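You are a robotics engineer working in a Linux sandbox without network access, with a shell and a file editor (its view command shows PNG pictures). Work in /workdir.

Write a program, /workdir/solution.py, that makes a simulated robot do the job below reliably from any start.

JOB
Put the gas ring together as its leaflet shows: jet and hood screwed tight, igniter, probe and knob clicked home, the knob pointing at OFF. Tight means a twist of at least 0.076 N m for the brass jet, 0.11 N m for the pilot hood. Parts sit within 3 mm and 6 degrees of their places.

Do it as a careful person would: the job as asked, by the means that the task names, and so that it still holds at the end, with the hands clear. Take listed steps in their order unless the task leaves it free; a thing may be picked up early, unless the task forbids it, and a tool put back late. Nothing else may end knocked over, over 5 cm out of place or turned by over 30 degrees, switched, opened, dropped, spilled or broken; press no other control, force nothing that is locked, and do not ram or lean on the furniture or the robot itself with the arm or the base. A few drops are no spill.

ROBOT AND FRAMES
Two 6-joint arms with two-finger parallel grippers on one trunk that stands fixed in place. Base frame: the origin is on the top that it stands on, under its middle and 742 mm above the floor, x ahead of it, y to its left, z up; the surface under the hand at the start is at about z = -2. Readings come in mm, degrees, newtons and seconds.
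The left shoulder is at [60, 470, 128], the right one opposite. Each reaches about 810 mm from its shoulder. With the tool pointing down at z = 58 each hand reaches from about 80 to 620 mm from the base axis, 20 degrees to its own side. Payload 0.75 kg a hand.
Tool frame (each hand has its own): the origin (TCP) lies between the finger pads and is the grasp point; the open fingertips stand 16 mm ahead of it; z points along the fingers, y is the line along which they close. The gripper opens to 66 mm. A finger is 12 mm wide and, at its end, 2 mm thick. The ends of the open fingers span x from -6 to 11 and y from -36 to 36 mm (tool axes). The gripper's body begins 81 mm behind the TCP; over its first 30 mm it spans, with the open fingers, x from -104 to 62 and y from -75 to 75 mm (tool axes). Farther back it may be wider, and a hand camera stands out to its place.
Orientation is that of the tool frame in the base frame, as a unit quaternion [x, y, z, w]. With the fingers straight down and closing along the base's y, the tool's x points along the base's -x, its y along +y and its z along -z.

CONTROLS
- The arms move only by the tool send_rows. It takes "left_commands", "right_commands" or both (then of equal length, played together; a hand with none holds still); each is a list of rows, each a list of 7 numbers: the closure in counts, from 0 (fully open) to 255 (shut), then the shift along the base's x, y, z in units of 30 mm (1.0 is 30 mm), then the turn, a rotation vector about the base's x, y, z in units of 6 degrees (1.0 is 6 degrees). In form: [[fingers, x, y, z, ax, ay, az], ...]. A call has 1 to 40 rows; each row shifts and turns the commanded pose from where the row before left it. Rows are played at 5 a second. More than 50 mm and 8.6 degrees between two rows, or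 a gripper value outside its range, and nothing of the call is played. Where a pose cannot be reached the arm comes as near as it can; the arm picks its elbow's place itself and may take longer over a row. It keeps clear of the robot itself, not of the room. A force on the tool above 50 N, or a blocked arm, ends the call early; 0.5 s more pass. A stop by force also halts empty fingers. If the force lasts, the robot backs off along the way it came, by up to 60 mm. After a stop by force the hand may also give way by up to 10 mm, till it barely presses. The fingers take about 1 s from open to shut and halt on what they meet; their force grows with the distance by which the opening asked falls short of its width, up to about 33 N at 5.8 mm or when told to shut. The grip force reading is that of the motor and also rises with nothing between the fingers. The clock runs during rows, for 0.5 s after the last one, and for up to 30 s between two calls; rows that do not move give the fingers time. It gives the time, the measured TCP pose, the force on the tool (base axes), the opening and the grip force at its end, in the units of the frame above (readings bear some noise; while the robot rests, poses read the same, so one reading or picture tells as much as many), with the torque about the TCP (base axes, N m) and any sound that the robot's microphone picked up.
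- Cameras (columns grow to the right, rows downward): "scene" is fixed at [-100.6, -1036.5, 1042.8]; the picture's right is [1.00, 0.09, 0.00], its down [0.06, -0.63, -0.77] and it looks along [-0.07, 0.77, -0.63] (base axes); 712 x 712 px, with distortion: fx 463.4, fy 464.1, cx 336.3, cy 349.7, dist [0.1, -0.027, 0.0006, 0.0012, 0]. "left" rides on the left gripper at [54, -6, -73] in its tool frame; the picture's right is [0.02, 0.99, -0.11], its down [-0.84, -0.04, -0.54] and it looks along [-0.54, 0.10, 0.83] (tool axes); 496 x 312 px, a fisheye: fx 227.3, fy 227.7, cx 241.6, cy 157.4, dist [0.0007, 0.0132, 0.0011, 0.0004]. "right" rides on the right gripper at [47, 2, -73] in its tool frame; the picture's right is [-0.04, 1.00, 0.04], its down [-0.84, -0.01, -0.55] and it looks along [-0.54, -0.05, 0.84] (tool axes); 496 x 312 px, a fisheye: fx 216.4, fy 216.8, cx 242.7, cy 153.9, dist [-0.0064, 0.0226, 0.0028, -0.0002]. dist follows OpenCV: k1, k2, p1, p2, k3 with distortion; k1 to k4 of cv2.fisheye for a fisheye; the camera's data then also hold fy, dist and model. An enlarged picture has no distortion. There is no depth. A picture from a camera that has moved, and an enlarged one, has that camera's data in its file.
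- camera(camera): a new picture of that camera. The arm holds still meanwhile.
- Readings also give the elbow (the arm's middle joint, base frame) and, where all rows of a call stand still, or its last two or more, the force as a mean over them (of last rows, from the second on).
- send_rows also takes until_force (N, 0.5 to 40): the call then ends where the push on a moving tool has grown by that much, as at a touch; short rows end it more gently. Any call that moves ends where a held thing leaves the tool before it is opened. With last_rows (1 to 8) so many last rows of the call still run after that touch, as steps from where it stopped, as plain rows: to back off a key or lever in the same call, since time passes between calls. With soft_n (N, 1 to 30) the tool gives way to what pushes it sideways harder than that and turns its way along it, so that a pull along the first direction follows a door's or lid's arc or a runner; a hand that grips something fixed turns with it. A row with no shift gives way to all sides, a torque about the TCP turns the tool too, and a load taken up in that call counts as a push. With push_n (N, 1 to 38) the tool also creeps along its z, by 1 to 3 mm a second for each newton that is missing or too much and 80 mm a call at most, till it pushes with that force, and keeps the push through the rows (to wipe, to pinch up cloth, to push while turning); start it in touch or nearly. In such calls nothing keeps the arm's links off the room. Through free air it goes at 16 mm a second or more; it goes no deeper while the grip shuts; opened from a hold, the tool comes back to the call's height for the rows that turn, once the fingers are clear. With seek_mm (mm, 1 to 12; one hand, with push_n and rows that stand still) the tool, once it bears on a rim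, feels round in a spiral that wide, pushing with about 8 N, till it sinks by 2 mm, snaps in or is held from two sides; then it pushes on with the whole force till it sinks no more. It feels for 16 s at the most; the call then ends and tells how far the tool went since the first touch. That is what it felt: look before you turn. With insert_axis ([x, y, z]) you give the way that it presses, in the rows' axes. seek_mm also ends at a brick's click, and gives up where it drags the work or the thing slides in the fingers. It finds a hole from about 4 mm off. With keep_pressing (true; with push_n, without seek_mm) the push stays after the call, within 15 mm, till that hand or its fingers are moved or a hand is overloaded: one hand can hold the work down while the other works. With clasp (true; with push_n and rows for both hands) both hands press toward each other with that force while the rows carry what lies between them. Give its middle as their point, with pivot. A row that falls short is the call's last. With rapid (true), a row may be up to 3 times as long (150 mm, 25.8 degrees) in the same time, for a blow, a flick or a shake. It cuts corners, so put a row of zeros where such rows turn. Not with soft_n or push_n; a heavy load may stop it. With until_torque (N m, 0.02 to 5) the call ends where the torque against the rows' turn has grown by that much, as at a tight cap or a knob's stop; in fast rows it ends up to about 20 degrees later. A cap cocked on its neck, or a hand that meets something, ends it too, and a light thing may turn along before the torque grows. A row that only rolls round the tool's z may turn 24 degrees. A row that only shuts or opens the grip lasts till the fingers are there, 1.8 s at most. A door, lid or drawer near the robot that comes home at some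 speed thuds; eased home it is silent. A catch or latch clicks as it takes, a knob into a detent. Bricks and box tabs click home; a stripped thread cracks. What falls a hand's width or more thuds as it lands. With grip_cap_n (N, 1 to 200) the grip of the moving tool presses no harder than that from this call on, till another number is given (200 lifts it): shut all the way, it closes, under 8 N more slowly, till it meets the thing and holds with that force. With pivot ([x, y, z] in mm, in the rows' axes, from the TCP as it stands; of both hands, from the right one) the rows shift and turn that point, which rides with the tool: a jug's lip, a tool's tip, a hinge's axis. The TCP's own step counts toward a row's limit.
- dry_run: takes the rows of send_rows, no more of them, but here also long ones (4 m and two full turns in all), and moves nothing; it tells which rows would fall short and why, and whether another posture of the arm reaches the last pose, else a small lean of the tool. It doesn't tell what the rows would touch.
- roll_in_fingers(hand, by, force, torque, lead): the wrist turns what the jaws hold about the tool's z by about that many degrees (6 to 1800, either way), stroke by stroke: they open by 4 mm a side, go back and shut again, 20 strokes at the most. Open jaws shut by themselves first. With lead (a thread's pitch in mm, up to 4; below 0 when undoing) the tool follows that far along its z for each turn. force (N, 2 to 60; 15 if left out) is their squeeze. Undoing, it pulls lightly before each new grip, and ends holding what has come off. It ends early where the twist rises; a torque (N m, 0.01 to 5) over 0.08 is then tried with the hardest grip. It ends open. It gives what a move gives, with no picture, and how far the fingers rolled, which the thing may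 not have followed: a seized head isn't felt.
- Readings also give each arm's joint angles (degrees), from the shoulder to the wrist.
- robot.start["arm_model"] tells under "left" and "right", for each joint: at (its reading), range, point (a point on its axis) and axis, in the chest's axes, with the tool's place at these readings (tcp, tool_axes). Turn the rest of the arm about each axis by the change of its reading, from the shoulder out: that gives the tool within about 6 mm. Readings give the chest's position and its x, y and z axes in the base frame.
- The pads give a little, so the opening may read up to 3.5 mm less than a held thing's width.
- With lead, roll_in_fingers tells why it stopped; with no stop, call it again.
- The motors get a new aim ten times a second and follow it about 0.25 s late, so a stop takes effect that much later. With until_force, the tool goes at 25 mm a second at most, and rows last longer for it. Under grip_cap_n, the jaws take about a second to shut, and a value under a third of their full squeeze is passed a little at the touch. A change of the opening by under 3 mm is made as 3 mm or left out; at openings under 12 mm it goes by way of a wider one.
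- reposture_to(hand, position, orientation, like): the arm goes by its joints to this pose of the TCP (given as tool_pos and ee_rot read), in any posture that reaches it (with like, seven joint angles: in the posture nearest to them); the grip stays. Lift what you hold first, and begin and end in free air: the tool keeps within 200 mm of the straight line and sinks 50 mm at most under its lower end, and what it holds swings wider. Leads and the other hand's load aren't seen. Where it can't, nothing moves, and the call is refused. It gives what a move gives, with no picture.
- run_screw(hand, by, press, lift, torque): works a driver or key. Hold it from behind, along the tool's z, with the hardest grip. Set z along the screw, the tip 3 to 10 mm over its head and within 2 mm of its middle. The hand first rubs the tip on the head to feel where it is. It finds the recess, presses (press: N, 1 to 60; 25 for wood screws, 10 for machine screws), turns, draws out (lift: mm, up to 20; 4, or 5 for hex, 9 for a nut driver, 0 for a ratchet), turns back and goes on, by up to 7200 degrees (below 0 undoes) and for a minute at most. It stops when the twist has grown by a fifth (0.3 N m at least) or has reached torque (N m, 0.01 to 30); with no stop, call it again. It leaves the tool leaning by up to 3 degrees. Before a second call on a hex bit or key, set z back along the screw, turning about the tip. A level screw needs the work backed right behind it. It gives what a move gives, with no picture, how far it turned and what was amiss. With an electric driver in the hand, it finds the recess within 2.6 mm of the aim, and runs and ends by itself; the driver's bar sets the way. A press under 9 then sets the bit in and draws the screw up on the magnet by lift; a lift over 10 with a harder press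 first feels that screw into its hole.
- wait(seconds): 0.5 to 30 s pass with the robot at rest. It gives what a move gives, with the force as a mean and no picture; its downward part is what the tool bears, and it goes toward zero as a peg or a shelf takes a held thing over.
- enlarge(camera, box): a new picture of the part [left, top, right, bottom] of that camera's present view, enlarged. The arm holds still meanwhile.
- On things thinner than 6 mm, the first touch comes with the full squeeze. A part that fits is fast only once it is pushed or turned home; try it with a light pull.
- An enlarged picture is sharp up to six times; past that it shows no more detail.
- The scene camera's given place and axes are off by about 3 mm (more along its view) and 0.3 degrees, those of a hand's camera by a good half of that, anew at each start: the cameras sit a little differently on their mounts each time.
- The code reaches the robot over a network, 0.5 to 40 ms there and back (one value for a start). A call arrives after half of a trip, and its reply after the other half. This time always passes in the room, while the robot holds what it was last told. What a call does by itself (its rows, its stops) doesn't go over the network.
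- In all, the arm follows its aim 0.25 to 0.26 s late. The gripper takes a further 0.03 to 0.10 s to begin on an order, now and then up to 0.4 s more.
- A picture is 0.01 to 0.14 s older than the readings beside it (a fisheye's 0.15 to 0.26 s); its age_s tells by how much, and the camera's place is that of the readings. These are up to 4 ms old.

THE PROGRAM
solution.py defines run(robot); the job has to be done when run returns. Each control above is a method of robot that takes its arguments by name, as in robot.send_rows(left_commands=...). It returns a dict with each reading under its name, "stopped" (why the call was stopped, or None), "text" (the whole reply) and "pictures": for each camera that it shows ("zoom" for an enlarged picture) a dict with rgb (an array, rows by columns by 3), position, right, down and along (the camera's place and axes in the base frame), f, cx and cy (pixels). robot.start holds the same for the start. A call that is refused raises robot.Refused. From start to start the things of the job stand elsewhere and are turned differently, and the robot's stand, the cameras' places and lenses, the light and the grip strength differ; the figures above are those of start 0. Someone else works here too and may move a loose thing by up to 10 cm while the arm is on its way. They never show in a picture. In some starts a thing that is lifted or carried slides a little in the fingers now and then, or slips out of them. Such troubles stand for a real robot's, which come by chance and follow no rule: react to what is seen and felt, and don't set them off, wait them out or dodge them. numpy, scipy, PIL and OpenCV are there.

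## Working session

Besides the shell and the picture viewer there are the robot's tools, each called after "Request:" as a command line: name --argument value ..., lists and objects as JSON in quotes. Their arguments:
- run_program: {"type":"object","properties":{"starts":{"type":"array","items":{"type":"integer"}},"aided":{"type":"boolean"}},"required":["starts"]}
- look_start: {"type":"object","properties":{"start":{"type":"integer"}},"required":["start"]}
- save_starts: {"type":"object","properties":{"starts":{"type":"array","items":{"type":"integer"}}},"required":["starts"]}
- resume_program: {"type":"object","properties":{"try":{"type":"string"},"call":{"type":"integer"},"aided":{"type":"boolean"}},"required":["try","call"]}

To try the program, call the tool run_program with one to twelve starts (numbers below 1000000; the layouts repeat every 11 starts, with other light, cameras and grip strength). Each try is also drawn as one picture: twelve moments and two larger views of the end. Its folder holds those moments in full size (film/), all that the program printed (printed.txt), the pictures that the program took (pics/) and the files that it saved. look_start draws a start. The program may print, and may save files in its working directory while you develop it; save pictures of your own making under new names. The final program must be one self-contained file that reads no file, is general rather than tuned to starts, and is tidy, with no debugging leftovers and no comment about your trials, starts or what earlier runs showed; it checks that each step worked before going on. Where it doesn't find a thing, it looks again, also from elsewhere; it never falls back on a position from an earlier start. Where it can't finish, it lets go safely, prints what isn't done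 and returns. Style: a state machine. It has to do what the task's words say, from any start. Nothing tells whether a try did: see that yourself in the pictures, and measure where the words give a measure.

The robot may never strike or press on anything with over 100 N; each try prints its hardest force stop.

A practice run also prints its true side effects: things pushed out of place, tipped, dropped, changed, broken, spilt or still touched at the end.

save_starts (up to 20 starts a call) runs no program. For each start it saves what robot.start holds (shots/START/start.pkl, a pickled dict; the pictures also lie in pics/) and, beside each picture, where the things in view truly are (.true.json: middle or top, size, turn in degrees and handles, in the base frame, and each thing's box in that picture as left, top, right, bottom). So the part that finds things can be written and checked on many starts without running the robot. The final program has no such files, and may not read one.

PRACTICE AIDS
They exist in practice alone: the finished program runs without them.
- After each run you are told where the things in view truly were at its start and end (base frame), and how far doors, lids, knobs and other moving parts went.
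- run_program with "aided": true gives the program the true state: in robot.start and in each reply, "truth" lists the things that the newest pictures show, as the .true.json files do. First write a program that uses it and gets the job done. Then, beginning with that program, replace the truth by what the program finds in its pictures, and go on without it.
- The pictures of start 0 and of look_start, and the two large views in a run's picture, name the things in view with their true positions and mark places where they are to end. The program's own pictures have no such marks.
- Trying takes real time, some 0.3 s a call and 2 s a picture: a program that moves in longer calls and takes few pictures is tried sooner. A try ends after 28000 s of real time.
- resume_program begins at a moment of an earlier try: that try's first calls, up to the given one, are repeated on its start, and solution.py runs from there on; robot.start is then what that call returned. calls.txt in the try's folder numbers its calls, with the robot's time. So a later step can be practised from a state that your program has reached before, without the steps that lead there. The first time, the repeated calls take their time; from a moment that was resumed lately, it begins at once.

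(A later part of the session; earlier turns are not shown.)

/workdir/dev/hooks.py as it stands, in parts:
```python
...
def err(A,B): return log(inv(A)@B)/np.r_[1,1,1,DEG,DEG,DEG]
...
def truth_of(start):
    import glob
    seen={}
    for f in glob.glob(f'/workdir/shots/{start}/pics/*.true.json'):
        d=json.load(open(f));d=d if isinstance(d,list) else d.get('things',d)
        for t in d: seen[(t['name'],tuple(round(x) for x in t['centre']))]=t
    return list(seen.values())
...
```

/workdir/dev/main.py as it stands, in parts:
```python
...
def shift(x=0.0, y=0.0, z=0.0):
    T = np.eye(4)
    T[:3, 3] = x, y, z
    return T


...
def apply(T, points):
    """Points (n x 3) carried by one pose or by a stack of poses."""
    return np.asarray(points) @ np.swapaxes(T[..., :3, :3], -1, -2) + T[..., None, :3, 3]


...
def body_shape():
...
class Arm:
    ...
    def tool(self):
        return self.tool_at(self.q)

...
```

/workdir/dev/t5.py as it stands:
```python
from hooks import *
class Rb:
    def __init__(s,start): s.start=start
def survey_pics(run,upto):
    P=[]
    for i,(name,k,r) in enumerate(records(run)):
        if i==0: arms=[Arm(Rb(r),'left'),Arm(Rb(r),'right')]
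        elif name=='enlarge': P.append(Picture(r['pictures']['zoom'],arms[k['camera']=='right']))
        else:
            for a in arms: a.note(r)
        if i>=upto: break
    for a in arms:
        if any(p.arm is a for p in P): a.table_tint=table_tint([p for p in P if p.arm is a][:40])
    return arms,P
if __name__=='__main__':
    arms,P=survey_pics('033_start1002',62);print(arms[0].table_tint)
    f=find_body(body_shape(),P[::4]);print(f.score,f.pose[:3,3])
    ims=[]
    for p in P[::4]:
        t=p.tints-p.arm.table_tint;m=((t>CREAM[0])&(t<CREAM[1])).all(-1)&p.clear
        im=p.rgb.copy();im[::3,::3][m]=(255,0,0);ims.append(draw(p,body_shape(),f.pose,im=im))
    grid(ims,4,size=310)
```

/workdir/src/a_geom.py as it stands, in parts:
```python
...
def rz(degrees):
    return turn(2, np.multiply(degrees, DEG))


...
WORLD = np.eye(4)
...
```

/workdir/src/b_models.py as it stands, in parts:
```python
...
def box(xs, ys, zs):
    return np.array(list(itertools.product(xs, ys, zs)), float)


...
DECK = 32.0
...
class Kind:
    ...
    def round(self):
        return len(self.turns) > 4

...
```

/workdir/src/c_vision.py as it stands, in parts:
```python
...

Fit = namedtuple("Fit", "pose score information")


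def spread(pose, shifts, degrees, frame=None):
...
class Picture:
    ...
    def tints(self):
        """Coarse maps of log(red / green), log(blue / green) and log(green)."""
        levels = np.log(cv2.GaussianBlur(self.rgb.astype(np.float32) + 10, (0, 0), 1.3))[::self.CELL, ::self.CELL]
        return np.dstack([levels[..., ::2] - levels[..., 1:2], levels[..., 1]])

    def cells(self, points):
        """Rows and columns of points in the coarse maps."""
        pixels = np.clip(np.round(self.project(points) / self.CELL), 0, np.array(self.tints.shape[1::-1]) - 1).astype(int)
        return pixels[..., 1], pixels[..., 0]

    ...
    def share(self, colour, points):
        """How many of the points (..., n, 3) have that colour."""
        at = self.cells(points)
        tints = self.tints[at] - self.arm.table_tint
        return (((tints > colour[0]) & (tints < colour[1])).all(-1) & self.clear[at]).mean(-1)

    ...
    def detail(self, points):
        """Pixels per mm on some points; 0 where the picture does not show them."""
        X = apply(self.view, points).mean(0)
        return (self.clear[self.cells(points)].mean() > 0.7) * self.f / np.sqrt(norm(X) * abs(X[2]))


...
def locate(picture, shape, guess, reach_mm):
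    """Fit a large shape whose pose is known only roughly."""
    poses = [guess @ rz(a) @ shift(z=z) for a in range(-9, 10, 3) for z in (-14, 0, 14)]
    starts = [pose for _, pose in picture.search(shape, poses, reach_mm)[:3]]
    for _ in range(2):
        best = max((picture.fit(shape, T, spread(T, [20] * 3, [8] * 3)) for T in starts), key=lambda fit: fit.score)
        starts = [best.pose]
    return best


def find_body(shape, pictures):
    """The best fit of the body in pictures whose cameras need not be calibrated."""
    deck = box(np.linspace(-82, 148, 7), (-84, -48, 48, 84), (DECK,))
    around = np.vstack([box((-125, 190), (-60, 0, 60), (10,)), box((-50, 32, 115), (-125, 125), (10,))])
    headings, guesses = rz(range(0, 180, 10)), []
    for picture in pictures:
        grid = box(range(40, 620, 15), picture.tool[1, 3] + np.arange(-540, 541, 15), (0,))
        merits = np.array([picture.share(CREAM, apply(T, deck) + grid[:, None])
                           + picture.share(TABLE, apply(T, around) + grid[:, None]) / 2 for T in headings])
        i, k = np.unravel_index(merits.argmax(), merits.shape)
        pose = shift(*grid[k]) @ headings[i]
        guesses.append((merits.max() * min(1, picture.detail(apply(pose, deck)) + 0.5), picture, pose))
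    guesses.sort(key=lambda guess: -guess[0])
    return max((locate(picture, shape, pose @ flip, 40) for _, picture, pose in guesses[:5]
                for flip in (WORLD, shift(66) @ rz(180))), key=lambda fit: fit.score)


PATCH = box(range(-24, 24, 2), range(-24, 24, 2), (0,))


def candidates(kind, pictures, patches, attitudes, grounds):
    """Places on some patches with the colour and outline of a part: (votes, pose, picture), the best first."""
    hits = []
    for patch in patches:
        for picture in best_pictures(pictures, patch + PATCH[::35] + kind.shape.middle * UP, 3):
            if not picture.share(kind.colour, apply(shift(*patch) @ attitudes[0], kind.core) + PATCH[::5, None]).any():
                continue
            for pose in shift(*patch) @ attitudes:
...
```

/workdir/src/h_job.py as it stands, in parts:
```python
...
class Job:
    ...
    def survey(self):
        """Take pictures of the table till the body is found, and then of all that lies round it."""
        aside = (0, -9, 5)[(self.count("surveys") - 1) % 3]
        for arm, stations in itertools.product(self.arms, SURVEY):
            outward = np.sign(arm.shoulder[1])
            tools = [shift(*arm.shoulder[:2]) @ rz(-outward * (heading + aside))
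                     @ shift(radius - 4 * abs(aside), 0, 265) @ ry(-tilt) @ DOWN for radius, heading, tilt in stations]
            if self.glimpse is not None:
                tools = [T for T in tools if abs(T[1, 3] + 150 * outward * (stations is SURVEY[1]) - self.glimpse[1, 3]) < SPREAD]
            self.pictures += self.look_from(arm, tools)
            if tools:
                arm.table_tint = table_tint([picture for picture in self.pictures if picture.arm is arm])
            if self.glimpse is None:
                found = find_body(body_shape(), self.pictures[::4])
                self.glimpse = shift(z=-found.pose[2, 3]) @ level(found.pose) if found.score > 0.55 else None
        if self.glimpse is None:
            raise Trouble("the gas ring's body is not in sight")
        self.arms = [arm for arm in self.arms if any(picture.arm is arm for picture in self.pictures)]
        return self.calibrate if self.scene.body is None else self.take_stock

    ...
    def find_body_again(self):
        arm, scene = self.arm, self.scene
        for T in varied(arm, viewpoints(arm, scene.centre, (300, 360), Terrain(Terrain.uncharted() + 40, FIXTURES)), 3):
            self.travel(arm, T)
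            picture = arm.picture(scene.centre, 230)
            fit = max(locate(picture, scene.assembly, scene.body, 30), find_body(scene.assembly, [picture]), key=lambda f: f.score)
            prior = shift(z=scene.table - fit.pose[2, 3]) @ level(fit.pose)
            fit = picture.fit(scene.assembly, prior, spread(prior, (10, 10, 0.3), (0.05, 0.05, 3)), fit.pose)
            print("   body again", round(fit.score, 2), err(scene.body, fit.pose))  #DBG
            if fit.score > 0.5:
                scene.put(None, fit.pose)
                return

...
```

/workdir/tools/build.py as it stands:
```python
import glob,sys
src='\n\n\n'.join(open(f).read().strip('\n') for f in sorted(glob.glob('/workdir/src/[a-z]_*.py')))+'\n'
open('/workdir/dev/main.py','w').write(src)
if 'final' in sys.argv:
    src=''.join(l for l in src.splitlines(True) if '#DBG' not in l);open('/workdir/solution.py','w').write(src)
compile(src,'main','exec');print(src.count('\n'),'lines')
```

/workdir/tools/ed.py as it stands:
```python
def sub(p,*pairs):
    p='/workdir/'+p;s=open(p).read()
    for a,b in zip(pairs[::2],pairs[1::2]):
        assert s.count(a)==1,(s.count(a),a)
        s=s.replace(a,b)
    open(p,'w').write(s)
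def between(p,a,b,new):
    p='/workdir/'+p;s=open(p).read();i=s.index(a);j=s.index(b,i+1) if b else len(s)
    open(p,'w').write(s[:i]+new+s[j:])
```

View /workdir/pics/m.png

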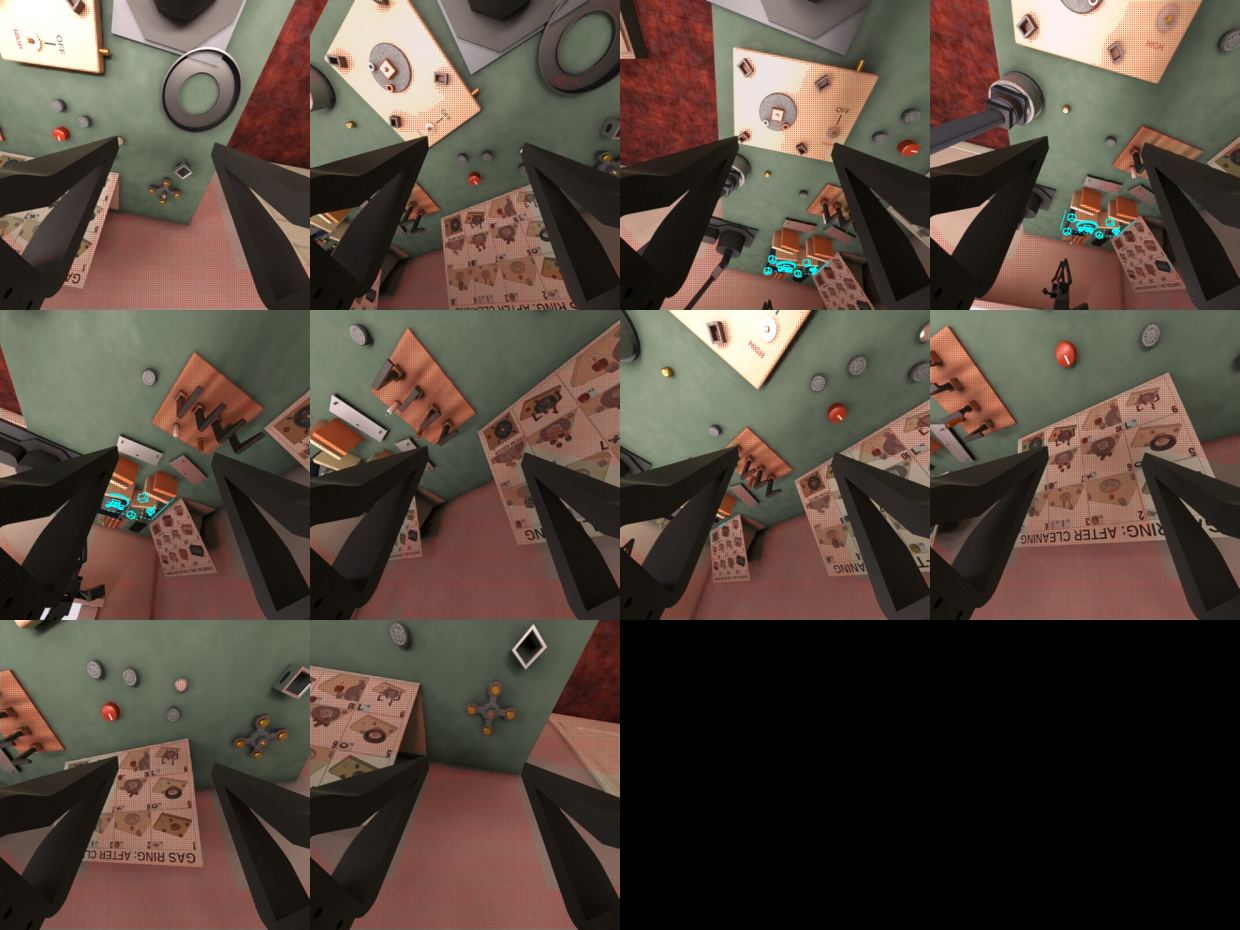

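```bash
cd /workdir/dev; cat > t6.py <<'E'
from t5 import *
import glob
deck = box(np.linspace(-82, 148, 7), (-84, -48, 48, 84), (DECK,))
around = np.vstack([box((-125, 190), (-60, 0, 60), (10,)), box((-50, 32, 115), (-125, 125), (10,))])
ENAMEL=(-0.05,-0.5,0.3),(0.7,0.35,2)
shape=body_shape()
for run in sorted(glob.glob('/workdir/runs/033_*')+glob.glob('/workdir/runs/026_*'))[int(sys.argv[1])::2]:
    run=run.split('/')[-1];s=int(run.split('start')[1])
    if run=='026_start0': continue
    arms,P=survey_pics(run,62 if '033' in run else 122);P=[p for p in P if p.arm is arms[0]][:40:4]
    b=[t for t in truth_of(s%11) if 'body' in t['name']][0];B=shift(*b['centre'])@rz(b['yaw'])@shift(-32.6,-7.5,-27.1)
    headings=rz(range(0,180,10));G=[]
    for p in P:
        grid_=box(range(40, 620, 15), p.tool[1, 3] + np.arange(-540, 541, 15), (0,))
        m=np.array([p.share(ENAMEL, apply(T, deck) + grid_[:, None])+ p.share(TABLE, apply(T, around) + grid_[:, None]) / 2 for T in headings])
        i,k=np.unravel_index(m.argmax(),m.shape);pose=shift(*grid_[k])@headings[i]
        G.append((m.max()* min(1, p.detail(apply(pose, deck)) + 0.5),p,pose))
    G.sort(key=lambda g:-g[0]);out=[]
    for m,p,pose in G[:4]:
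        f=sorted((locate(p,shape,pose@flip,40) for flip in (WORLD,shift(66)@rz(180))),key=lambda f:-f.score)
        out.append('%.2f:%.2f/%.2f e%.0f d%.1f'%(m,f[0].score,f[1].score,norm((f[0].pose-B)[:2,3]),p.detail(apply(f[0].pose,deck))))
    p=G[0][1];t=(p.tints[p.cells(apply(G[0][2],deck))]-p.arm.table_tint)
    print(run[4:],*out,np.percentile(t[:,2],[20,80]),flush=True)
E
python3 t6.py 0 > o0 & python3 t6.py 1 > o1; wait; cat o0 o1
```

```text
start13 1.20:0.69/0.49 e3 d0.7 1.16:0.73/0.56 e5 d0.7 1.05:0.70/0.48 e10 d0.5 0.83:0.19/0.18 e157 d0.6 [0.31 0.56]
start3 1.16:0.75/0.58 e45 d0.6 1.15:0.76/0.55 e44 d0.8 1.15:0.77/0.52 e38 d0.8 0.99:0.45/0.45 e427 d0.4 [0.3  0.58]
start1001 1.02:0.67/0.65 e17 d0.0 1.01:0.72/0.19 e6 d0.9 0.76:0.08/0.06 e617 d0.0 0.73:0.70/0.18 e12 d0.0 [-0.14  0.48]
start1005 1.05:0.70/0.27 e33 d0.6 0.94:0.31/0.19 e6 d0.8 0.94:0.37/0.33 e20 d0.8 0.83:0.25/0.20 e69 d0.6 [-0.07  0.51]
start1010 1.05:0.71/0.25 e17 d0.6 1.05:0.73/0.56 e8 d0.8 0.88:0.73/0.21 e17 d0.8 0.82:0.47/0.46 e395 d0.4 [-0.5   0.46]
start22 1.12:0.74/0.26 e18 d0.6 1.12:0.76/0.25 e6 d0.8 1.01:0.75/0.19 e13 d0.8 0.99:0.12/0.07 e518 d0.4 [0.3  0.66]
start25 1.24:0.75/0.57 e42 d0.7 1.02:0.61/0.41 e40 d0.9 0.89:0.76/0.50 e34 d0.0 0.66:0.20/0.14 e617 d0.4 [0.36 0.57]
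start29 1.15:0.75/0.20 e8 d0.8 1.12:0.75/0.32 e11 d0.6 1.05:0.72/0.21 e4 d0.8 0.93:0.44/0.41 e420 d0.4 [0.41 0.61]
start1 1.23:0.77/0.17 e35 d0.8 1.15:0.76/0.21 e35 d0.8 0.95:0.39/0.38 e542 d0.7 0.89:0.42/0.41 e534 d0.5 [0.39 0.77]
start18 1.30:0.38/0.29 e50 d0.5 1.25:0.18/0.17 e124 d0.7 0.99:0.18/0.17 e84 d0.7 0.96:0.16/0.13 e263 d0.8 [0.42 0.63]
start4 1.15:0.73/0.21 e12 d0.8 1.12:0.72/0.25 e30 d0.6 1.07:0.42/0.39 e346 d0.5 1.05:0.13/0.08 e744 d0.4 [0.48 0.84]
start1002 1.17:0.74/0.18 e36 d0.7 1.15:0.72/0.21 e36 d0.7 0.86:0.17/0.15 e176 d0.7 0.82:0.14/0.14 e128 d0.8 [0.27 0.67]
start1007 1.24:0.73/0.40 e15 d0.6 1.20:0.72/0.32 e17 d0.6 1.11:0.70/0.15 e8 d0.9 0.97:0.44/0.43 e393 d0.4 [0.6  0.74]
start1011 1.30:0.23/0.20 e123 d0.7 1.18:0.13/0.12 e163 d0.8 1.11:0.39/0.20 e9 d1.0 0.97:0.20/0.16 e104 d0.8 [0.36 0.53]
start24 1.30:0.70/0.41 e2 d0.7 1.09:0.73/0.24 e5 d0.7 1.01:0.69/0.48 e10 d0.5 0.82:0.44/0.42 e378 d0.4 [0.4  0.52]
start27 1.12:0.19/0.15 e201 d0.8 0.98:0.72/0.52 e14 d0.7 0.94:0.13/0.02 e106 d0.0 0.93:0.14/0.13 e240 d0.8 [0.3  0.38]
start30 1.31:0.68/0.48 e15 d0.7 1.12:0.74/0.27 e12 d0.7 1.01:0.73/0.33 e22 d0.5 0.88:0.48/0.45 e493 d0.5 [0.5  0.56]
```

```bash
cd /workdir && python3 - <<'E'
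import sys; sys.path.insert(0,'tools')
from ed import *
between('src/c_vision.py','def find_body(','PATCH = ','''def find_body(shape, pictures):
    """The best fit of the body, a bright cream box on the green table, in pictures of uncalibrated cameras."""
    deck = box(np.linspace(-86, 152, 8), (-86, -48, 48, 86), (DECK,))
    around = np.vstack([box((-120, 185), (-85, -30, 30, 85), (15,)), box((-85, -25, 32, 90, 150), (-120, 120), (15,))])
    headings, guesses = rz(range(0, 180, 10)), []
    for picture in pictures:
        grid = box(range(40, 620, 15), picture.tool[1, 3] + np.arange(-450, 451, 15), (0,))
        merits = np.array([sum(picture.share(colour, apply(T, points) + grid[:, None])
                               for colour, points in ((CREAM, deck), (BRIGHT, deck), (TABLE, around))) for T in headings])
        for _ in range(2):
            i, k = np.unravel_index(merits.argmax(), merits.shape)
            guesses.append((merits.max(), picture, shift(*grid[k]) @ headings[i]))
            merits[:, norm(grid - grid[k], axis=1) < 70] = 0
    best = Fit(WORLD, 0.0, None)
    for _, picture, pose in sorted(guesses, key=lambda guess: -guess[0])[:12]:
        middle = pose @ shift(32.6)
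        fit = max((locate(picture, shape, T, 50) for T in middle @ rz([-10, 10, 170, 190]) @ shift(-32.6)), key=SCORE)
        fit = max((locate(picture, shape, T, 8) for T in fit.pose @ rz([0, 90, 180, 270])), key=SCORE)
        near = norm((fit.pose - picture.camera)[:3, 3]) < 520 and fit.pose[2, 2] > 0.97
        print("   guess", np.array([_, fit.score, near]), fit.pose[:3, 3])  #DBG
        best = max(best, fit, key=SCORE) if near else best
        if best.score > 0.68:
            break
    return best


''')
sub('src/c_vision.py','''Fit = namedtuple("Fit", "pose score information")
''','''Fit = namedtuple("Fit", "pose score information")
SCORE = attrgetter("score")
''','key=lambda fit: fit.score)\n        starts','key=SCORE)\n        starts')
sub('src/a_geom.py','partial\n','partial\nfrom operator import attrgetter\n')
sub('src/b_models.py','BRASS = ','BRIGHT = (-0.05, -0.5, 0.25), (0.7, 0.35, 2)  # the enamel, also where it is overexposed\nBRASS = ')
sub('src/h_job.py','key=lambda fit: fit.score','key=SCORE','key=lambda f: f.score','key=SCORE','if found.score > 0.55 else None','if found.score > 0.6 else None')
E
python3 tools/build.py; cd dev; cat > t6.py <<'E'
from t5 import *
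import glob,io,contextlib
shape=body_shape()
for run in sorted(glob.glob('/workdir/runs/033_*')+glob.glob('/workdir/runs/026_*'))[int(sys.argv[1])::2]:
    run=run.split('/')[-1];s=int(run.split('start')[1])
    if run=='026_start0': continue
    arms,P=survey_pics(run,62 if '033' in run else 122);P=[p for p in P if p.arm is arms[0]][:40:4]
    b=[t for t in truth_of(s%11) if 'body' in t['name']][0];B=shift(*b['centre'])@rz(b['yaw'])@shift(-32.6,-7.5,-27.1)
    o=io.StringIO();t=time.time()
    with contextlib.redirect_stdout(o): f=find_body(shape,P)
    print(run[4:],[l.split(']')[0][10:19] for l in o.getvalue().splitlines()],err(B,f.pose),round(time.time()-t),flush=True)
E
python3 t6.py 0 > o0 & python3 t6.py 1 > o1; wait; cat o0 o1
```

```text
2037 lines
start13 ['2.59 0.69'] [ 2.1  -1.63  1.68 -0.66  0.52  1.53] 4
start3 ['2.43 0.75'] [-21.95  38.95   7.81   3.96   4.58   1.05] 4
start1001 ['2.12 0.67', '2.03 0.67', '1.95 0.45', '1.9  0.71'] [-7.65 -8.18 -3.83 -0.81  0.57 92.19] 7
start1005 ['2.15 0.7 '] [32.63  0.3   0.23 -0.06 -2.43 -5.05] 4
start1010 ['1.96 0.47', '1.89 0.73'] [-5.15 16.25  6.    0.62  2.46 -3.02] 5
start22 ['2.38 0.76'] [-2.13 -6.1  -2.52 -1.49 -0.34  2.  ] 4
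start25 ['2.58 0.75'] [-19.08  37.74  10.23   3.89   4.28   1.06] 4
start29 ['2.5  0.75'] [ 7.99  0.48  8.19  0.57 -1.05 -2.29] 4
start1 ['2.55 0.77'] [28.18 20.96 10.25  2.62 -3.83  0.23] 4
start18 ['2.47 0.71'] [ 8.18  0.71  9.97  0.31 -1.17 -2.38] 4
start4 ['2.35 0.73'] [11.58 -3.94  5.43 -0.76 -1.78 -4.77] 4
start1002 ['2.2  0.74'] [30.4  19.64 11.23  2.8  -3.9   0.44] 4
start1007 ['2.46 0.72'] [-16.79   4.76   5.7    1.35   1.35   3.15] 4
start1011 ['2.53 0.78'] [-9.7   2.75 15.24  0.73  0.3   0.46] 4
start24 ['2.53 0.7 '] [ 1.65 -1.3  -0.9  -0.33  0.05  1.48] 4
start27 ['1.85 0.72'] [-13.3    3.89 -10.86   0.39   2.39  -1.32] 4
start30 ['2.1  0.68'] [  3.23 -14.16   8.04  -1.1   -0.67   0.53] 4
```

```bash
cd /workdir && ls && wc -l src/*.py && ls runs | tail -30 && df -h . | tail -1
```

```text
dev
pics
runs
shots
solution.py
src
start0
tools
  124 src/a_geom.py
  371 src/b_models.py
  297 src/c_vision.py
  217 src/d_arm.py
  178 src/e_plan.py
  192 src/f_scene.py
   96 src/g_route.py
  548 src/h_job.py
 2023 total
033_start22
033_start24
033_start25
033_start27
033_start29
033_start30
loose0.pkl
loose1.pkl
loose10.pkl
loose13.pkl
loose16.pkl
loose18.pkl
loose3.pkl
loose4.pkl
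loose6.pkl
loose8.pkl
loose9.pkl
probe.npy
sup.pkl
sv0.pkl
sv1.pkl
sv10.pkl
sv13.pkl
sv16.pkl
sv18.pkl
sv3.pkl
sv4.pkl
sv6.pkl
sv8.pkl
sv9.pkl
/dev/vda        252G   23G   59G  28% /
```

```bash
cd /workdir && cat src/a_geom.py src/b_models.py
```

```text
"""Assemble the gas ring with two soft arms.

The program is a state machine (class Job).  It rests on four layers:
models of the parts, edge-based vision that fits these models to pictures,
arms that calibrate themselves against the gas ring's body, and a planner
that picks grasps and paths on a height map of the table.
Lengths are in mm, angles in radians unless a name says otherwise.
"""
import itertools
from collections import Counter, namedtuple
from contextlib import suppress
from functools import cache, cached_property, partial
from operator import attrgetter

import cv2
import numpy as np
from numpy.linalg import inv, norm
from scipy import ndimage
from scipy.optimize import least_squares
from scipy.spatial import ConvexHull
from scipy.spatial.transform import Rotation

DEG = np.pi / 180
UP = np.array([0.0, 0.0, 1.0])


class Trouble(Exception):
    """A step did not work out."""


# ---------------------------------------------------------------- geometry

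def turn(axis, angle):
    """Poses (4 x 4) turned about axis 0, 1 or 2; angle may be an array."""
    T = np.zeros(np.shape(angle) + (4, 4)) + np.eye(4)
    i, j = (axis + 1) % 3, (axis + 2) % 3
    T[..., i, i] = T[..., j, j] = np.cos(angle)
    T[..., j, i] = np.sin(angle)
    T[..., i, j] = -T[..., j, i]
    return T


def rx(degrees):
    return turn(0, np.multiply(degrees, DEG))


def ry(degrees):
    return turn(1, np.multiply(degrees, DEG))


def rz(degrees):
    return turn(2, np.multiply(degrees, DEG))


def shift(x=0.0, y=0.0, z=0.0):
    T = np.eye(4)
    T[:3, 3] = x, y, z
    return T


def exp(x):
    """The pose for a shift and a rotation vector."""
    T = shift(*x[:3])
    T[:3, :3] = cv2.Rodrigues(np.array(x[3:], float))[0]
    return T


def log(T):
    return np.r_[T[:3, 3], Rotation.from_matrix(T[:3, :3]).as_rotvec()]


def apply(T, points):
    """Points (n x 3) carried by one pose or by a stack of poses."""
    return np.asarray(points) @ np.swapaxes(T[..., :3, :3], -1, -2) + T[..., None, :3, 3]


def angle_deg(a, b):
    return np.arccos(np.clip(np.sum(a * b, -1), -1, 1)) / DEG


def level(T):
    """The pose set upright."""
    return shift(*T[:3, 3]) @ turn(2, np.arctan2(T[1, 0], T[0, 0]))


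WORLD = np.eye(4)
DOWN = ry(180)

# -------------------------------------------------------------- kinematics

UPPER_ARM = (59.55, 0.0, 300.0)
FOREARM = 300.0
HAND = 199.72
LOWER_LIMITS = np.array([-170, -90, 30, -120, 20, -168]) * DEG
UPPER_LIMITS = np.array([170, 66, 165, 120, 122, 168]) * DEG


def links(shoulder, q):
    """Elbow frame and tool pose for joint angles q (..., 6)."""
    q = np.moveaxis(np.asarray(q), -1, 0)
    elbow = shift(*shoulder) @ turn(2, q[0]) @ turn(1, q[1]) @ shift(*UPPER_ARM) @ turn(1, q[2] - np.pi / 2)
    wrist = elbow @ shift(FOREARM) @ turn(0, q[3]) @ turn(1, q[4]) @ turn(0, q[5])
    return elbow, wrist @ shift(HAND) @ ry(90)


def solve(shoulder, T):
    """Joint angles (elbow up) for tool poses; a pose out of reach gives a straight elbow."""
    w = T[..., :3, 3] - HAND * T[..., :3, 2] - shoulder
    a, b, d = norm(UPPER_ARM), FOREARM, norm(w, axis=-1)
    kink = np.arctan2(UPPER_ARM[0], UPPER_ARM[2])
    q0 = np.arctan2(w[..., 1], w[..., 0])
    q1 = np.arccos(w[..., 2] / d) - kink - np.arccos(np.clip((a * a + d * d - b * b) / (2 * a * d), -1, 1))
    q2 = kink + np.arccos(np.clip((d * d - a * a - b * b) / (2 * a * b), -1, 1))
    M = turn(1, np.pi / 2 - q1 - q2) @ turn(2, -q0) @ T @ ry(-90)
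    return np.stack([q0, q1, q2, np.arctan2(M[..., 1, 0], -M[..., 2, 0]),
                     np.arccos(np.clip(M[..., 0, 0], -1, 1)), np.arctan2(M[..., 0, 1], M[..., 0, 2])], -1)


def jacobian(shoulder, q):
    """Shift and turn of the tool (base axes) for each joint."""
    T = links(shoulder, q)[1]
    D = (links(shoulder, q + 1e-6 * np.eye(6))[1] - T) / 1e-6
    W = D[:, :3, :3] @ T[:3, :3].T
    return np.vstack([D[:, :3, 3].T, W[:, 2, 1], W[:, 0, 2], W[:, 1, 0]])
# ------------------------------------------------------------------ shapes

def circle(radius, z, n, centre=(0, 0)):
    a = np.arange(n) * 2 * np.pi / n
    return np.c_[centre[0] + radius * np.cos(a), centre[1] + radius * np.sin(a), z + 0 * a]


def rectangle(a, b, z):
    return np.array([[a, b, z], [-a, b, z], [-a, -b, z], [a, -b, z]], float)


def box(xs, ys, zs):
    return np.array(list(itertools.product(xs, ys, zs)), float)


class Shape:
    """A rigid thing: samples of its edges and round outlines, and its convex solids."""

    def __init__(self, *hulls):
        self.edges = np.zeros((0, 6))  # point, direction
        self.limbs = np.zeros((0, 9))  # centre, axis, radius, taper, side
        self.hulls = list(hulls)

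    def line(self, a, b, n):
        step = np.subtract(b, a)
        t = (np.arange(n)[:, None] + 0.7) / (n + 0.4)
        self.edges = np.vstack([self.edges, np.c_[a + t * step, 0 * t + step / norm(step)]])

    def loop(self, corners, n):
        for a, b in zip(corners, np.roll(corners, -1, 0)):
            self.line(a, b, n)

    def ring(self, radius, z, n, centre=(0, 0)):
        self.edges = np.vstack([self.edges, np.c_[circle(radius, z, n, centre), np.cross(UP, circle(1, 0, n))]])

    def rod(self, a, b, r0, r1, n):
        step = np.subtract(b, a)
        for t, side in itertools.product((np.arange(n) + 0.5) / max(n, 1), (-1, 1)):
            limb = [*(a + t * step), *(step / norm(step)), r0 + t * (r1 - r0), (r1 - r0) / norm(step), side]
            self.limbs = np.vstack([self.limbs, limb])

    def lathe(self, profile, n, centre=(0, 0)):
        for radius, z in profile:
            self.ring(radius, z, n, centre)
        for (r0, z0), (r1, z1) in zip(profile, profile[1:]):
            self.rod((*centre, z0), (*centre, z1), r0, r1, int((z1 - z0) / 2.6))
        self.hulls.append(np.vstack([circle(radius, z, 20, centre) for radius, z in profile]))

    def prism(self, low, high, n, m):
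        self.loop(low, n)
        self.loop(high, n)
        for a, b in zip(low, high):
            self.line(a, b, m)
        self.hulls.append(np.vstack([low, high]))

    def join(self, other, T):
        """Add another shape, carried (and perhaps scaled) by T."""
        scale = norm(T[:3, 0])
        R = T[:3, :3].T / scale
        e, m = other.edges, other.limbs
        self.edges = np.vstack([self.edges, np.c_[apply(T, e[:, :3]), e[:, 3:] @ R]])
        self.limbs = np.vstack([self.limbs, np.c_[apply(T, m[:, :3]), m[:, 3:6] @ R, m[:, 6] * scale, m[:, 7:]]])
        self.hulls += [apply(T, hull) for hull in other.hulls]
        return self

    def scaled(self, scale):
        return Shape().join(self, np.diag([scale, scale, scale, 1]))

    @cached_property
    def planes(self):
        return [np.unique(np.round(ConvexHull(hull).equations, 5), axis=0) for hull in self.hulls]

    @cached_property
    def corners(self):
        return np.vstack(self.hulls)

    @cached_property
    def middle(self):
        return (self.corners.min(0) + self.corners.max(0)) / 2

    @cached_property
    def radius(self):
        return norm(self.corners - self.middle, axis=1).max()

    def skin(self, spacing):
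        """Points on the surface, about that far apart."""
        points = [self.corners]
        for hull in self.hulls:
            for triangle in hull[ConvexHull(hull).simplices]:
                n = int(2 * np.ptp(triangle, axis=0).max() / spacing) + 1
                points.append(np.array([(i, j, n - i - j) for i in range(n + 1) for j in range(n + 1 - i)]) @ triangle / n)
        points = np.vstack(points)
        return points[np.unique(np.round(points / spacing), axis=0, return_index=True)[1]]

    def outline(self, eye):
        """Points and directions of all edges as seen from the eye, and which of them exist."""
        centre, axis, radius, taper, side = np.split(self.limbs, [3, 6, 7, 8], axis=1)
        height = ((eye - centre) * axis).sum(1, keepdims=True)
        out = eye - centre - height * axis
        distance = norm(out, axis=1, keepdims=True) + 1e-9
        c = np.clip((radius + taper * height) / distance, -1, 1)
        normal = (c * out + side * np.sqrt(1 - c * c) * np.cross(axis, out)) / distance
        return (np.vstack([self.edges[:, :3], centre + radius * normal]),
                np.vstack([self.edges[:, 3:], axis + taper * normal]),
                np.r_[np.ones(len(self.edges), bool), abs(c[:, 0]) < 0.9])

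    def holds(self, points, grow):
        return np.any([(points @ planes[:, :3].T + planes[:, 3] < grow).all(1) for planes in self.planes], axis=0)

    def hides(self, eye, points, grow):
        hidden = np.zeros(len(points), bool)
        for planes in self.planes:
            slope = (points - eye) @ planes[:, :3].T + 1e-9
            t = (grow - planes[:, :3] @ eye - planes[:, 3]) / slope
            hidden |= np.where(slope < 0, t, 0).max(1, initial=0) < np.where(slope > 0, t, 1).min(1, initial=1)
        return hidden


# The gas ring at its nominal size.  Each thing's origin is the middle of its
# foot; the body's is on the burner's axis, with x toward the knob.
DECK = 32.0
BUSH = 21.97
SPINDLE = (128.07, -18.71)
PEG = 38.45
SOCKETS = [rz(a) @ shift(100, 0, DECK) for a in (45, 135, 225, 315)]


def body_shape():
    s = Shape()
    s.lathe([(40.25, 0), (40.25, 3.6), (38.37, 5.7)], 48)
    s.prism(rectangle(11.96, 11.96, 5.7), rectangle(11.96, 11.96, 13.13), 6, 1)
    s.loop(rectangle(10.82, 10.82, 14.78), 6)
    s.hulls.append(np.vstack([rectangle(11.96, 11.96, 13.13), rectangle(10.82, 10.82, 14.78)]))
    s.lathe([(3.58, 14.78), (3.58, 21.5), (2.6, 22.27)], 8)
    for x in (-BUSH, BUSH):
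        s.lathe([(6.71, 5.7), (6.71, 14.96)], 20, (x, -BUSH))
        s.ring(4.29, 14.96, 10, (x, -BUSH))
    for socket in shift(z=-DECK) @ SOCKETS:
        s.prism(apply(socket, rectangle(11.65, 8.85, 0)), apply(socket, rectangle(11.65, 8.85, 16.75)), 7, 5)
    s.lathe([(13.03, 0), (13.03, 3.64)], 32, SPINDLE)
    s.lathe([(3.68, 3.64), (3.68, 14.5), (2.58, 15.55)], 8, SPINDLE)
    for x in (-1.43, 1.43):
        s.line((SPINDLE[0] + x, 0.46, 0), (SPINDLE[0] + x, 21.84, 0), 8)
    rim = rectangle(126.15, 93.4, -4.5) + (32.65, 0, 0)
    for a, b in zip(rim, np.roll(rim, -1, 0)):
        s.rod(a, b, 4.5, 4.5, 14)
    s.hulls.append(np.vstack([rim + 4.49 * UP, box((-98, 163.3), (-97.9, 97.9), (-4.5, -DECK))]))
    return Shape().join(s, shift(z=DECK))


def turned_shape(*profile):
    s = Shape()
    s.lathe(profile, 32)
    return s


def knob_mark():
    s = Shape()
    for y in (-1.45, 1.45):
        s.line((4, y, 21.85), (15.8, y, 21.85), 10)
    return s


def head_holes():
    s = Shape()
    for centre in circle(8.1, 0, 12)[:, :2]:
        s.ring(0.88, 18.05, 6, centre)
    return s


def pin_shape():
    s = Shape()
    s.lathe([(3.0, 0), (3.0, 6.43)], 12)
    s.lathe([(5.8, 6.43), (5.8, 38.1), (3.8, 42.2)], 20)
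    s.lathe([(1.88, 42.2), (1.14, 53.5)], 8)
    return s


def collar_shape():
    s = Shape()
    s.prism(rectangle(16.82, 16.82, 0), rectangle(16.82, 16.82, 37.2), 10, 8)
    s.loop(rectangle(13.67, 13.67, 37.2), 8)
    return s


def dish_shape():
    s = Shape()
    for radius, z, n in ((77.43, 22.4, 90), (74.58, 22.4, 90), (43.89, 9.53, 60), (40.96, 9.53, 60)):
        s.ring(radius, z, n)
    wall = box((74.8, 77.4), (0,), (1, 22.3))
    floor = np.array([(41.5, 0, 0), (41.5, 0, 6), (75, 0, 10), (75, 0, 1)])
    for section, a in itertools.product((wall, floor), range(0, 360, 20)):
        s.hulls.append(np.vstack(apply(rz([a, a + 20]), section)))
    return s


def cross_shape():
    s = Shape(box((-12, 12), (-12, 12), (0, 5.8)))
    for T in rz([0, 90, 180, 270]):
        s.lathe([(12.6, 8.9), (12.6, 16.74)], 20, PEG * T[:2, 0])
        s.lathe([(7.37, 16.74), (7.37, 23.67), (6.09, 25.26)], 16, PEG * T[:2, 0])
        s.hulls.append(apply(T, box((16, 28), (-6, 6), (6, 16.3))))
        for y, z in itertools.product((-6, 6), (6, 16.3)):
            s.line(*apply(T, [(16.5, y, z), (27, y, z)]), 3)
    s.lathe([(17.6, 5.8), (17.6, 15.0), (15.2, 17.2)], 32)
    s.lathe([(8.3, 17.2), (8.3, 36.3)], 16)
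    s.lathe([(2.7, 36.3), (2.7, 41.6), (1.77, 42.6)], 8)
    return s


def support_shape():
    s = Shape()
    s.prism(rectangle(7.45, 4.54, 0), rectangle(7.45, 4.54, 72.7), 0, 12)
    s.loop(rectangle(7.45, 4.54, 0), 10)
    side = np.array([(7.45, 0, 72.7), (7.45, 0, 83.5), (3.95, 0, 87), (-48.7, 0, 87), (-48.7, 0, 81.1), (-7.45, 0, 72.7)])
    faces = [side + (0, y, 0) for y in (-4.54, 4.54)]
    for k, (along, across) in enumerate(((2, 4), (1, 6), (9, 6), (2, 10), (8, 6))):
        for face in faces:
            s.line(face[k], face[k + 1], along)
        s.line(side[k] - (0, 3.6, 0), side[k] + (0, 3.6, 0), across)
    s.hulls.append(np.vstack(faces))
    return s


FINGER = np.vstack([box((-6, 11), (0, 2.5), (16,)), box((-11, 15), (1, 10), (0,)),
                    box((-27, 30), (3.8, 29), (-45,)), box((-20, 20), (5.3, 32), (-69,))])
PALM = Shape(box((-18, 20), (-78, 78), (-69, -95)), box((-118, -35), (-26, 26), (-92, -137)),
             box((-36, 30), (-30, 30), (-95, -230)), box((20, 70), (-22, 22), (-60, -100)))


def finger_shape(opening):
    return Shape(*[(FINGER + (0, opening / 2, 0)) * (1, side, 1) for side in (-1, 1)])


@cache
def hand_skin(opening):
    """Points on the hand, set forward by a margin."""
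    return np.vstack([finger_shape(opening).skin(5) + UP, PALM.skin(11) + 6 * UP])


# ---------------------------------------------------------- kinds of parts

PAD = np.array([0.0, 0.0, 10.0])  # where the fingertips hold a part (tool frame)
TILTS = range(-50, 51, 10)


def pinch(point, heading, tilt):
    """The tool's pose on a part; a tilt above 0 lifts the camera's side."""
    return shift(*point) @ rz(heading) @ ry(tilt) @ DOWN @ shift(*-PAD)


def tip_drop(tilt):
    """How high the pads must be for the fingertips to clear the surface."""
    return 2 + np.max(apply(ry(tilt), FINGER[:4] - PAD)[:, 2])


def lying_grasps(z, heading, width, depth):
    """Grasps of a part that lies on its side; a corner of the fingertips goes that far past its axis."""
    grasps = []
    for tilt in (-140, -130, -90, -50, -40, 40, 50, 90, 130, 140):
        grasp, side = pinch((0, 0, z), 0, tilt), -np.sign(tilt)
        excess = np.max(side * apply(grasp, FINGER[:4])[:, 0]) - depth
        grasps.append((rz(heading) @ shift(-side * max(excess, 0)) @ grasp, width, 4))
    return grasps


def round_grasps(width, height, least=0.0, headings=(0,)):
    """Grasps across a low part, from above, from below and from the side: (pose, width, cost)."""
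    grasps = []
    for heading, tilt in itertools.product(headings, TILTS):
        z = max(least, tip_drop(tilt))
        grasps.append((pinch((0, 0, z), heading, tilt), width, 0))
        grasps.append((pinch((0, 0, height - z), heading, tilt + 180), width, 1))
    return grasps + [grasp for heading in headings for grasp in lying_grasps(0.7 * height, heading, width, width / 2 - 2)]


def pin_grasps():
    upright = [(pinch((0, 0, z), 0, tilt), 11.6, cost) for tilt in TILTS for z, cost in ((22, 0), (30, 0.5))]
    return upright + lying_grasps(27, 0, 11.6, 4.4)


def support_grasps():
    """Low grasps from which the camera sees the foot cost least."""
    shape, foot, grasps = support_shape(), box((-7.45, 7.45), (0,), (0,)), []
    for heading, tilt, (z, cost) in itertools.product((0, 180), TILTS, ((48, 0), (58, 1), (70, 2.5))):
        eyes = apply(pinch((0, 0, z), heading, [tilt - 8, tilt, tilt + 8]), [(50, 0, -73)])[:, 0]
        blind = sum(shape.hides(eye, foot, -0.1).all() for eye in eyes)
        grasps.append((pinch((0, 0, z), heading, tilt), 9.1, cost + 2.5 * blind))
    return grasps + lying_grasps(46, 90, 14.9, 3.3) + lying_grasps(46, 270, 14.9, 3.3)


# Ranges of log(red / green), log(blue / green) and log(green), less those of the table.
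TABLE = (-0.09, -0.08, -1.2), (0.075, 0.075, 0.8)
CREAM = (0.15, -0.42, -0.8), (0.68, 0.1, 2)  # the body's enamel and the wooden rack
BRIGHT = (-0.05, -0.5, 0.25), (0.7, 0.35, 2)  # the enamel, also where it is overexposed
BRASS = (0.1, -2, -0.7), (0.75, -0.2, 2)
COPPER = (0.5, -2, -1.6), (2, -0.12, 0.4)
RED = (0.65, -0.6, -2), (3, 0.6, 1)


def grey(darkest, brightest):
    return (0.06, -0.16, darkest), (0.45, 0.4, brightest)


class Kind:
    """A sort of part.

    opening: of the jaws on the way to it.  depth: how far it slides on after
    the first touch.  hover: the height over its seat from which it is let down.
    proud: how high it may stand before it is fastened.  catch: from how far aside
    its chamfer leads it in.  wiggle: the degrees by which it is twisted where it
    sticks.  folds: its symmetry about z.  rests: the ways it can lie.
    marks: fine edges, tried at each spin.
    """

    def __init__(self, scale, name, shape, colour, grasps, opening, depth, hover,
                 proud=0, catch=3, wiggle=3, folds=24, rests=(0, 180, 90), marks=Shape(), spins=(0,)):
        self.name, self.colour, self.opening, self.catch, self.wiggle = name, colour, opening, catch, wiggle
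        self.shape = shape.scaled(scale)
        self.marked = shape.scaled(scale).join(marks.scaled(scale), WORLD)
        self.depth, self.hover, self.proud = depth * scale, hover * scale, proud * scale
        self.entered = 0.6 * self.proud + 0.4 * self.depth  # lower than this over its seat, it has found its way in
        self.turns, self.spins = rz(np.arange(folds) * 360 / folds), rz(spins)
        self.grasps, self.widths, self.costs = (np.array(column, float) for column in zip(*grasps))
        self.grasps[:, :3, 3] += (scale - 1) * apply(self.grasps, [PAD])[:, 0]
        self.widths *= scale
        self.rests = [shift(z=-apply(R, self.shape.corners)[:, 2].min()) @ R for R in rx(rests)]
        self.skin = self.shape.skin(6)
        core = np.vstack([0.4 * hull.mean(0) + 0.6 * hull for hull in self.shape.hulls if np.ptp(hull[:, 0]) > 8 * scale])
        self.core = core[np.linspace(0, len(core) - 1, 14).astype(int)]

    @property
    def round(self):
        return len(self.turns) > 4

    def attitudes(self, rest, step=10):
        """The headings of a way of lying that give different outlines."""
        span = 360 if abs(rest[2, 2]) < 0.9 else 1 if self.round or len(self.spins) > 1 else 360 // len(self.turns)
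        return rz(range(0, span, step)) @ shift(*-apply(rest, [self.shape.middle])[0, :2]) @ rest

    def nearest(self, pose, other):
        """Of the poses that look like pose, the one that is turned least from the other."""
        alike = pose @ self.turns
        return alike[(alike[:, :3, 0] @ other[:3, 0]).argmax()]


def make_kinds(scale):
    kind = partial(Kind, scale)
    pin = dict(shape=pin_shape(), grasps=pin_grasps(), opening=32, depth=7.4, hover=22, proud=2.5, wiggle=15, rests=(0, 90))
    kinds = [
        kind("jet", turned_shape((8.8, 0), (8.8, 12.7), (6.14, 15.1)), BRASS, round_grasps(17.6, 15.1, 9.5),
             opening=36, depth=7.5, hover=22, proud=4.5),
        kind("igniter", colour=grey(-0.1, 2), **pin),
        kind("probe", colour=COPPER, **pin),
        kind("collar", collar_shape(), ((0.02, -0.16, -3), (0.45, 0.4, 0.7)), round_grasps(33.6, 37.2, 30),
             opening=52, depth=9.1, hover=66, catch=1, folds=4),
        kind("dish", dish_shape(), grey(-3, 0.4), [(pinch((0, y, 19.5), 0, t), 2.9, 0) for y in (-76, 76) for t in (-10, 0, 10)],
             opening=18, depth=5.7, hover=76, rests=(0,)),
        kind("cross", cross_shape(), ((0.09, -2, -1), (0.6, 0.4, 0.7)),
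             [(pinch((0, 0, 26 + abs(t) / 12), 45, t), 16.6, 0) for t in TILTS],
             opening=32, depth=5.8, hover=30, folds=4, rests=(0,)),
        kind("head", turned_shape((14.15, 0), (14.15, 14.7), (12.23, 17.8)), grey(-0.9, 0.6), round_grasps(28.2, 17.8, 9),
             opening=44, depth=8.5, hover=23, marks=head_holes(), spins=range(-15, 15, 5)),
        kind("hood", turned_shape((11.05, 0), (11.05, 11.15), (8.42, 13.8)), grey(-0.3, 2), round_grasps(22.1, 13.8, 8.7),
             opening=38, depth=10, hover=25, proud=3.8),
        kind("support", support_shape(), grey(-3, 0.05), support_grasps(),
             opening=25, depth=16.7, hover=31, folds=1, rests=(0, 90, -90)),
        kind("knob", turned_shape((17.7, 0), (16.28, 19.6)), RED, round_grasps(34.2, 21, 11, range(0, 360, 15)),
             opening=52, depth=11.9, hover=26, proud=7, folds=1, marks=knob_mark(), spins=range(0, 360, 3)),
    ]
    return {kind.name: kind for kind in kinds}
```

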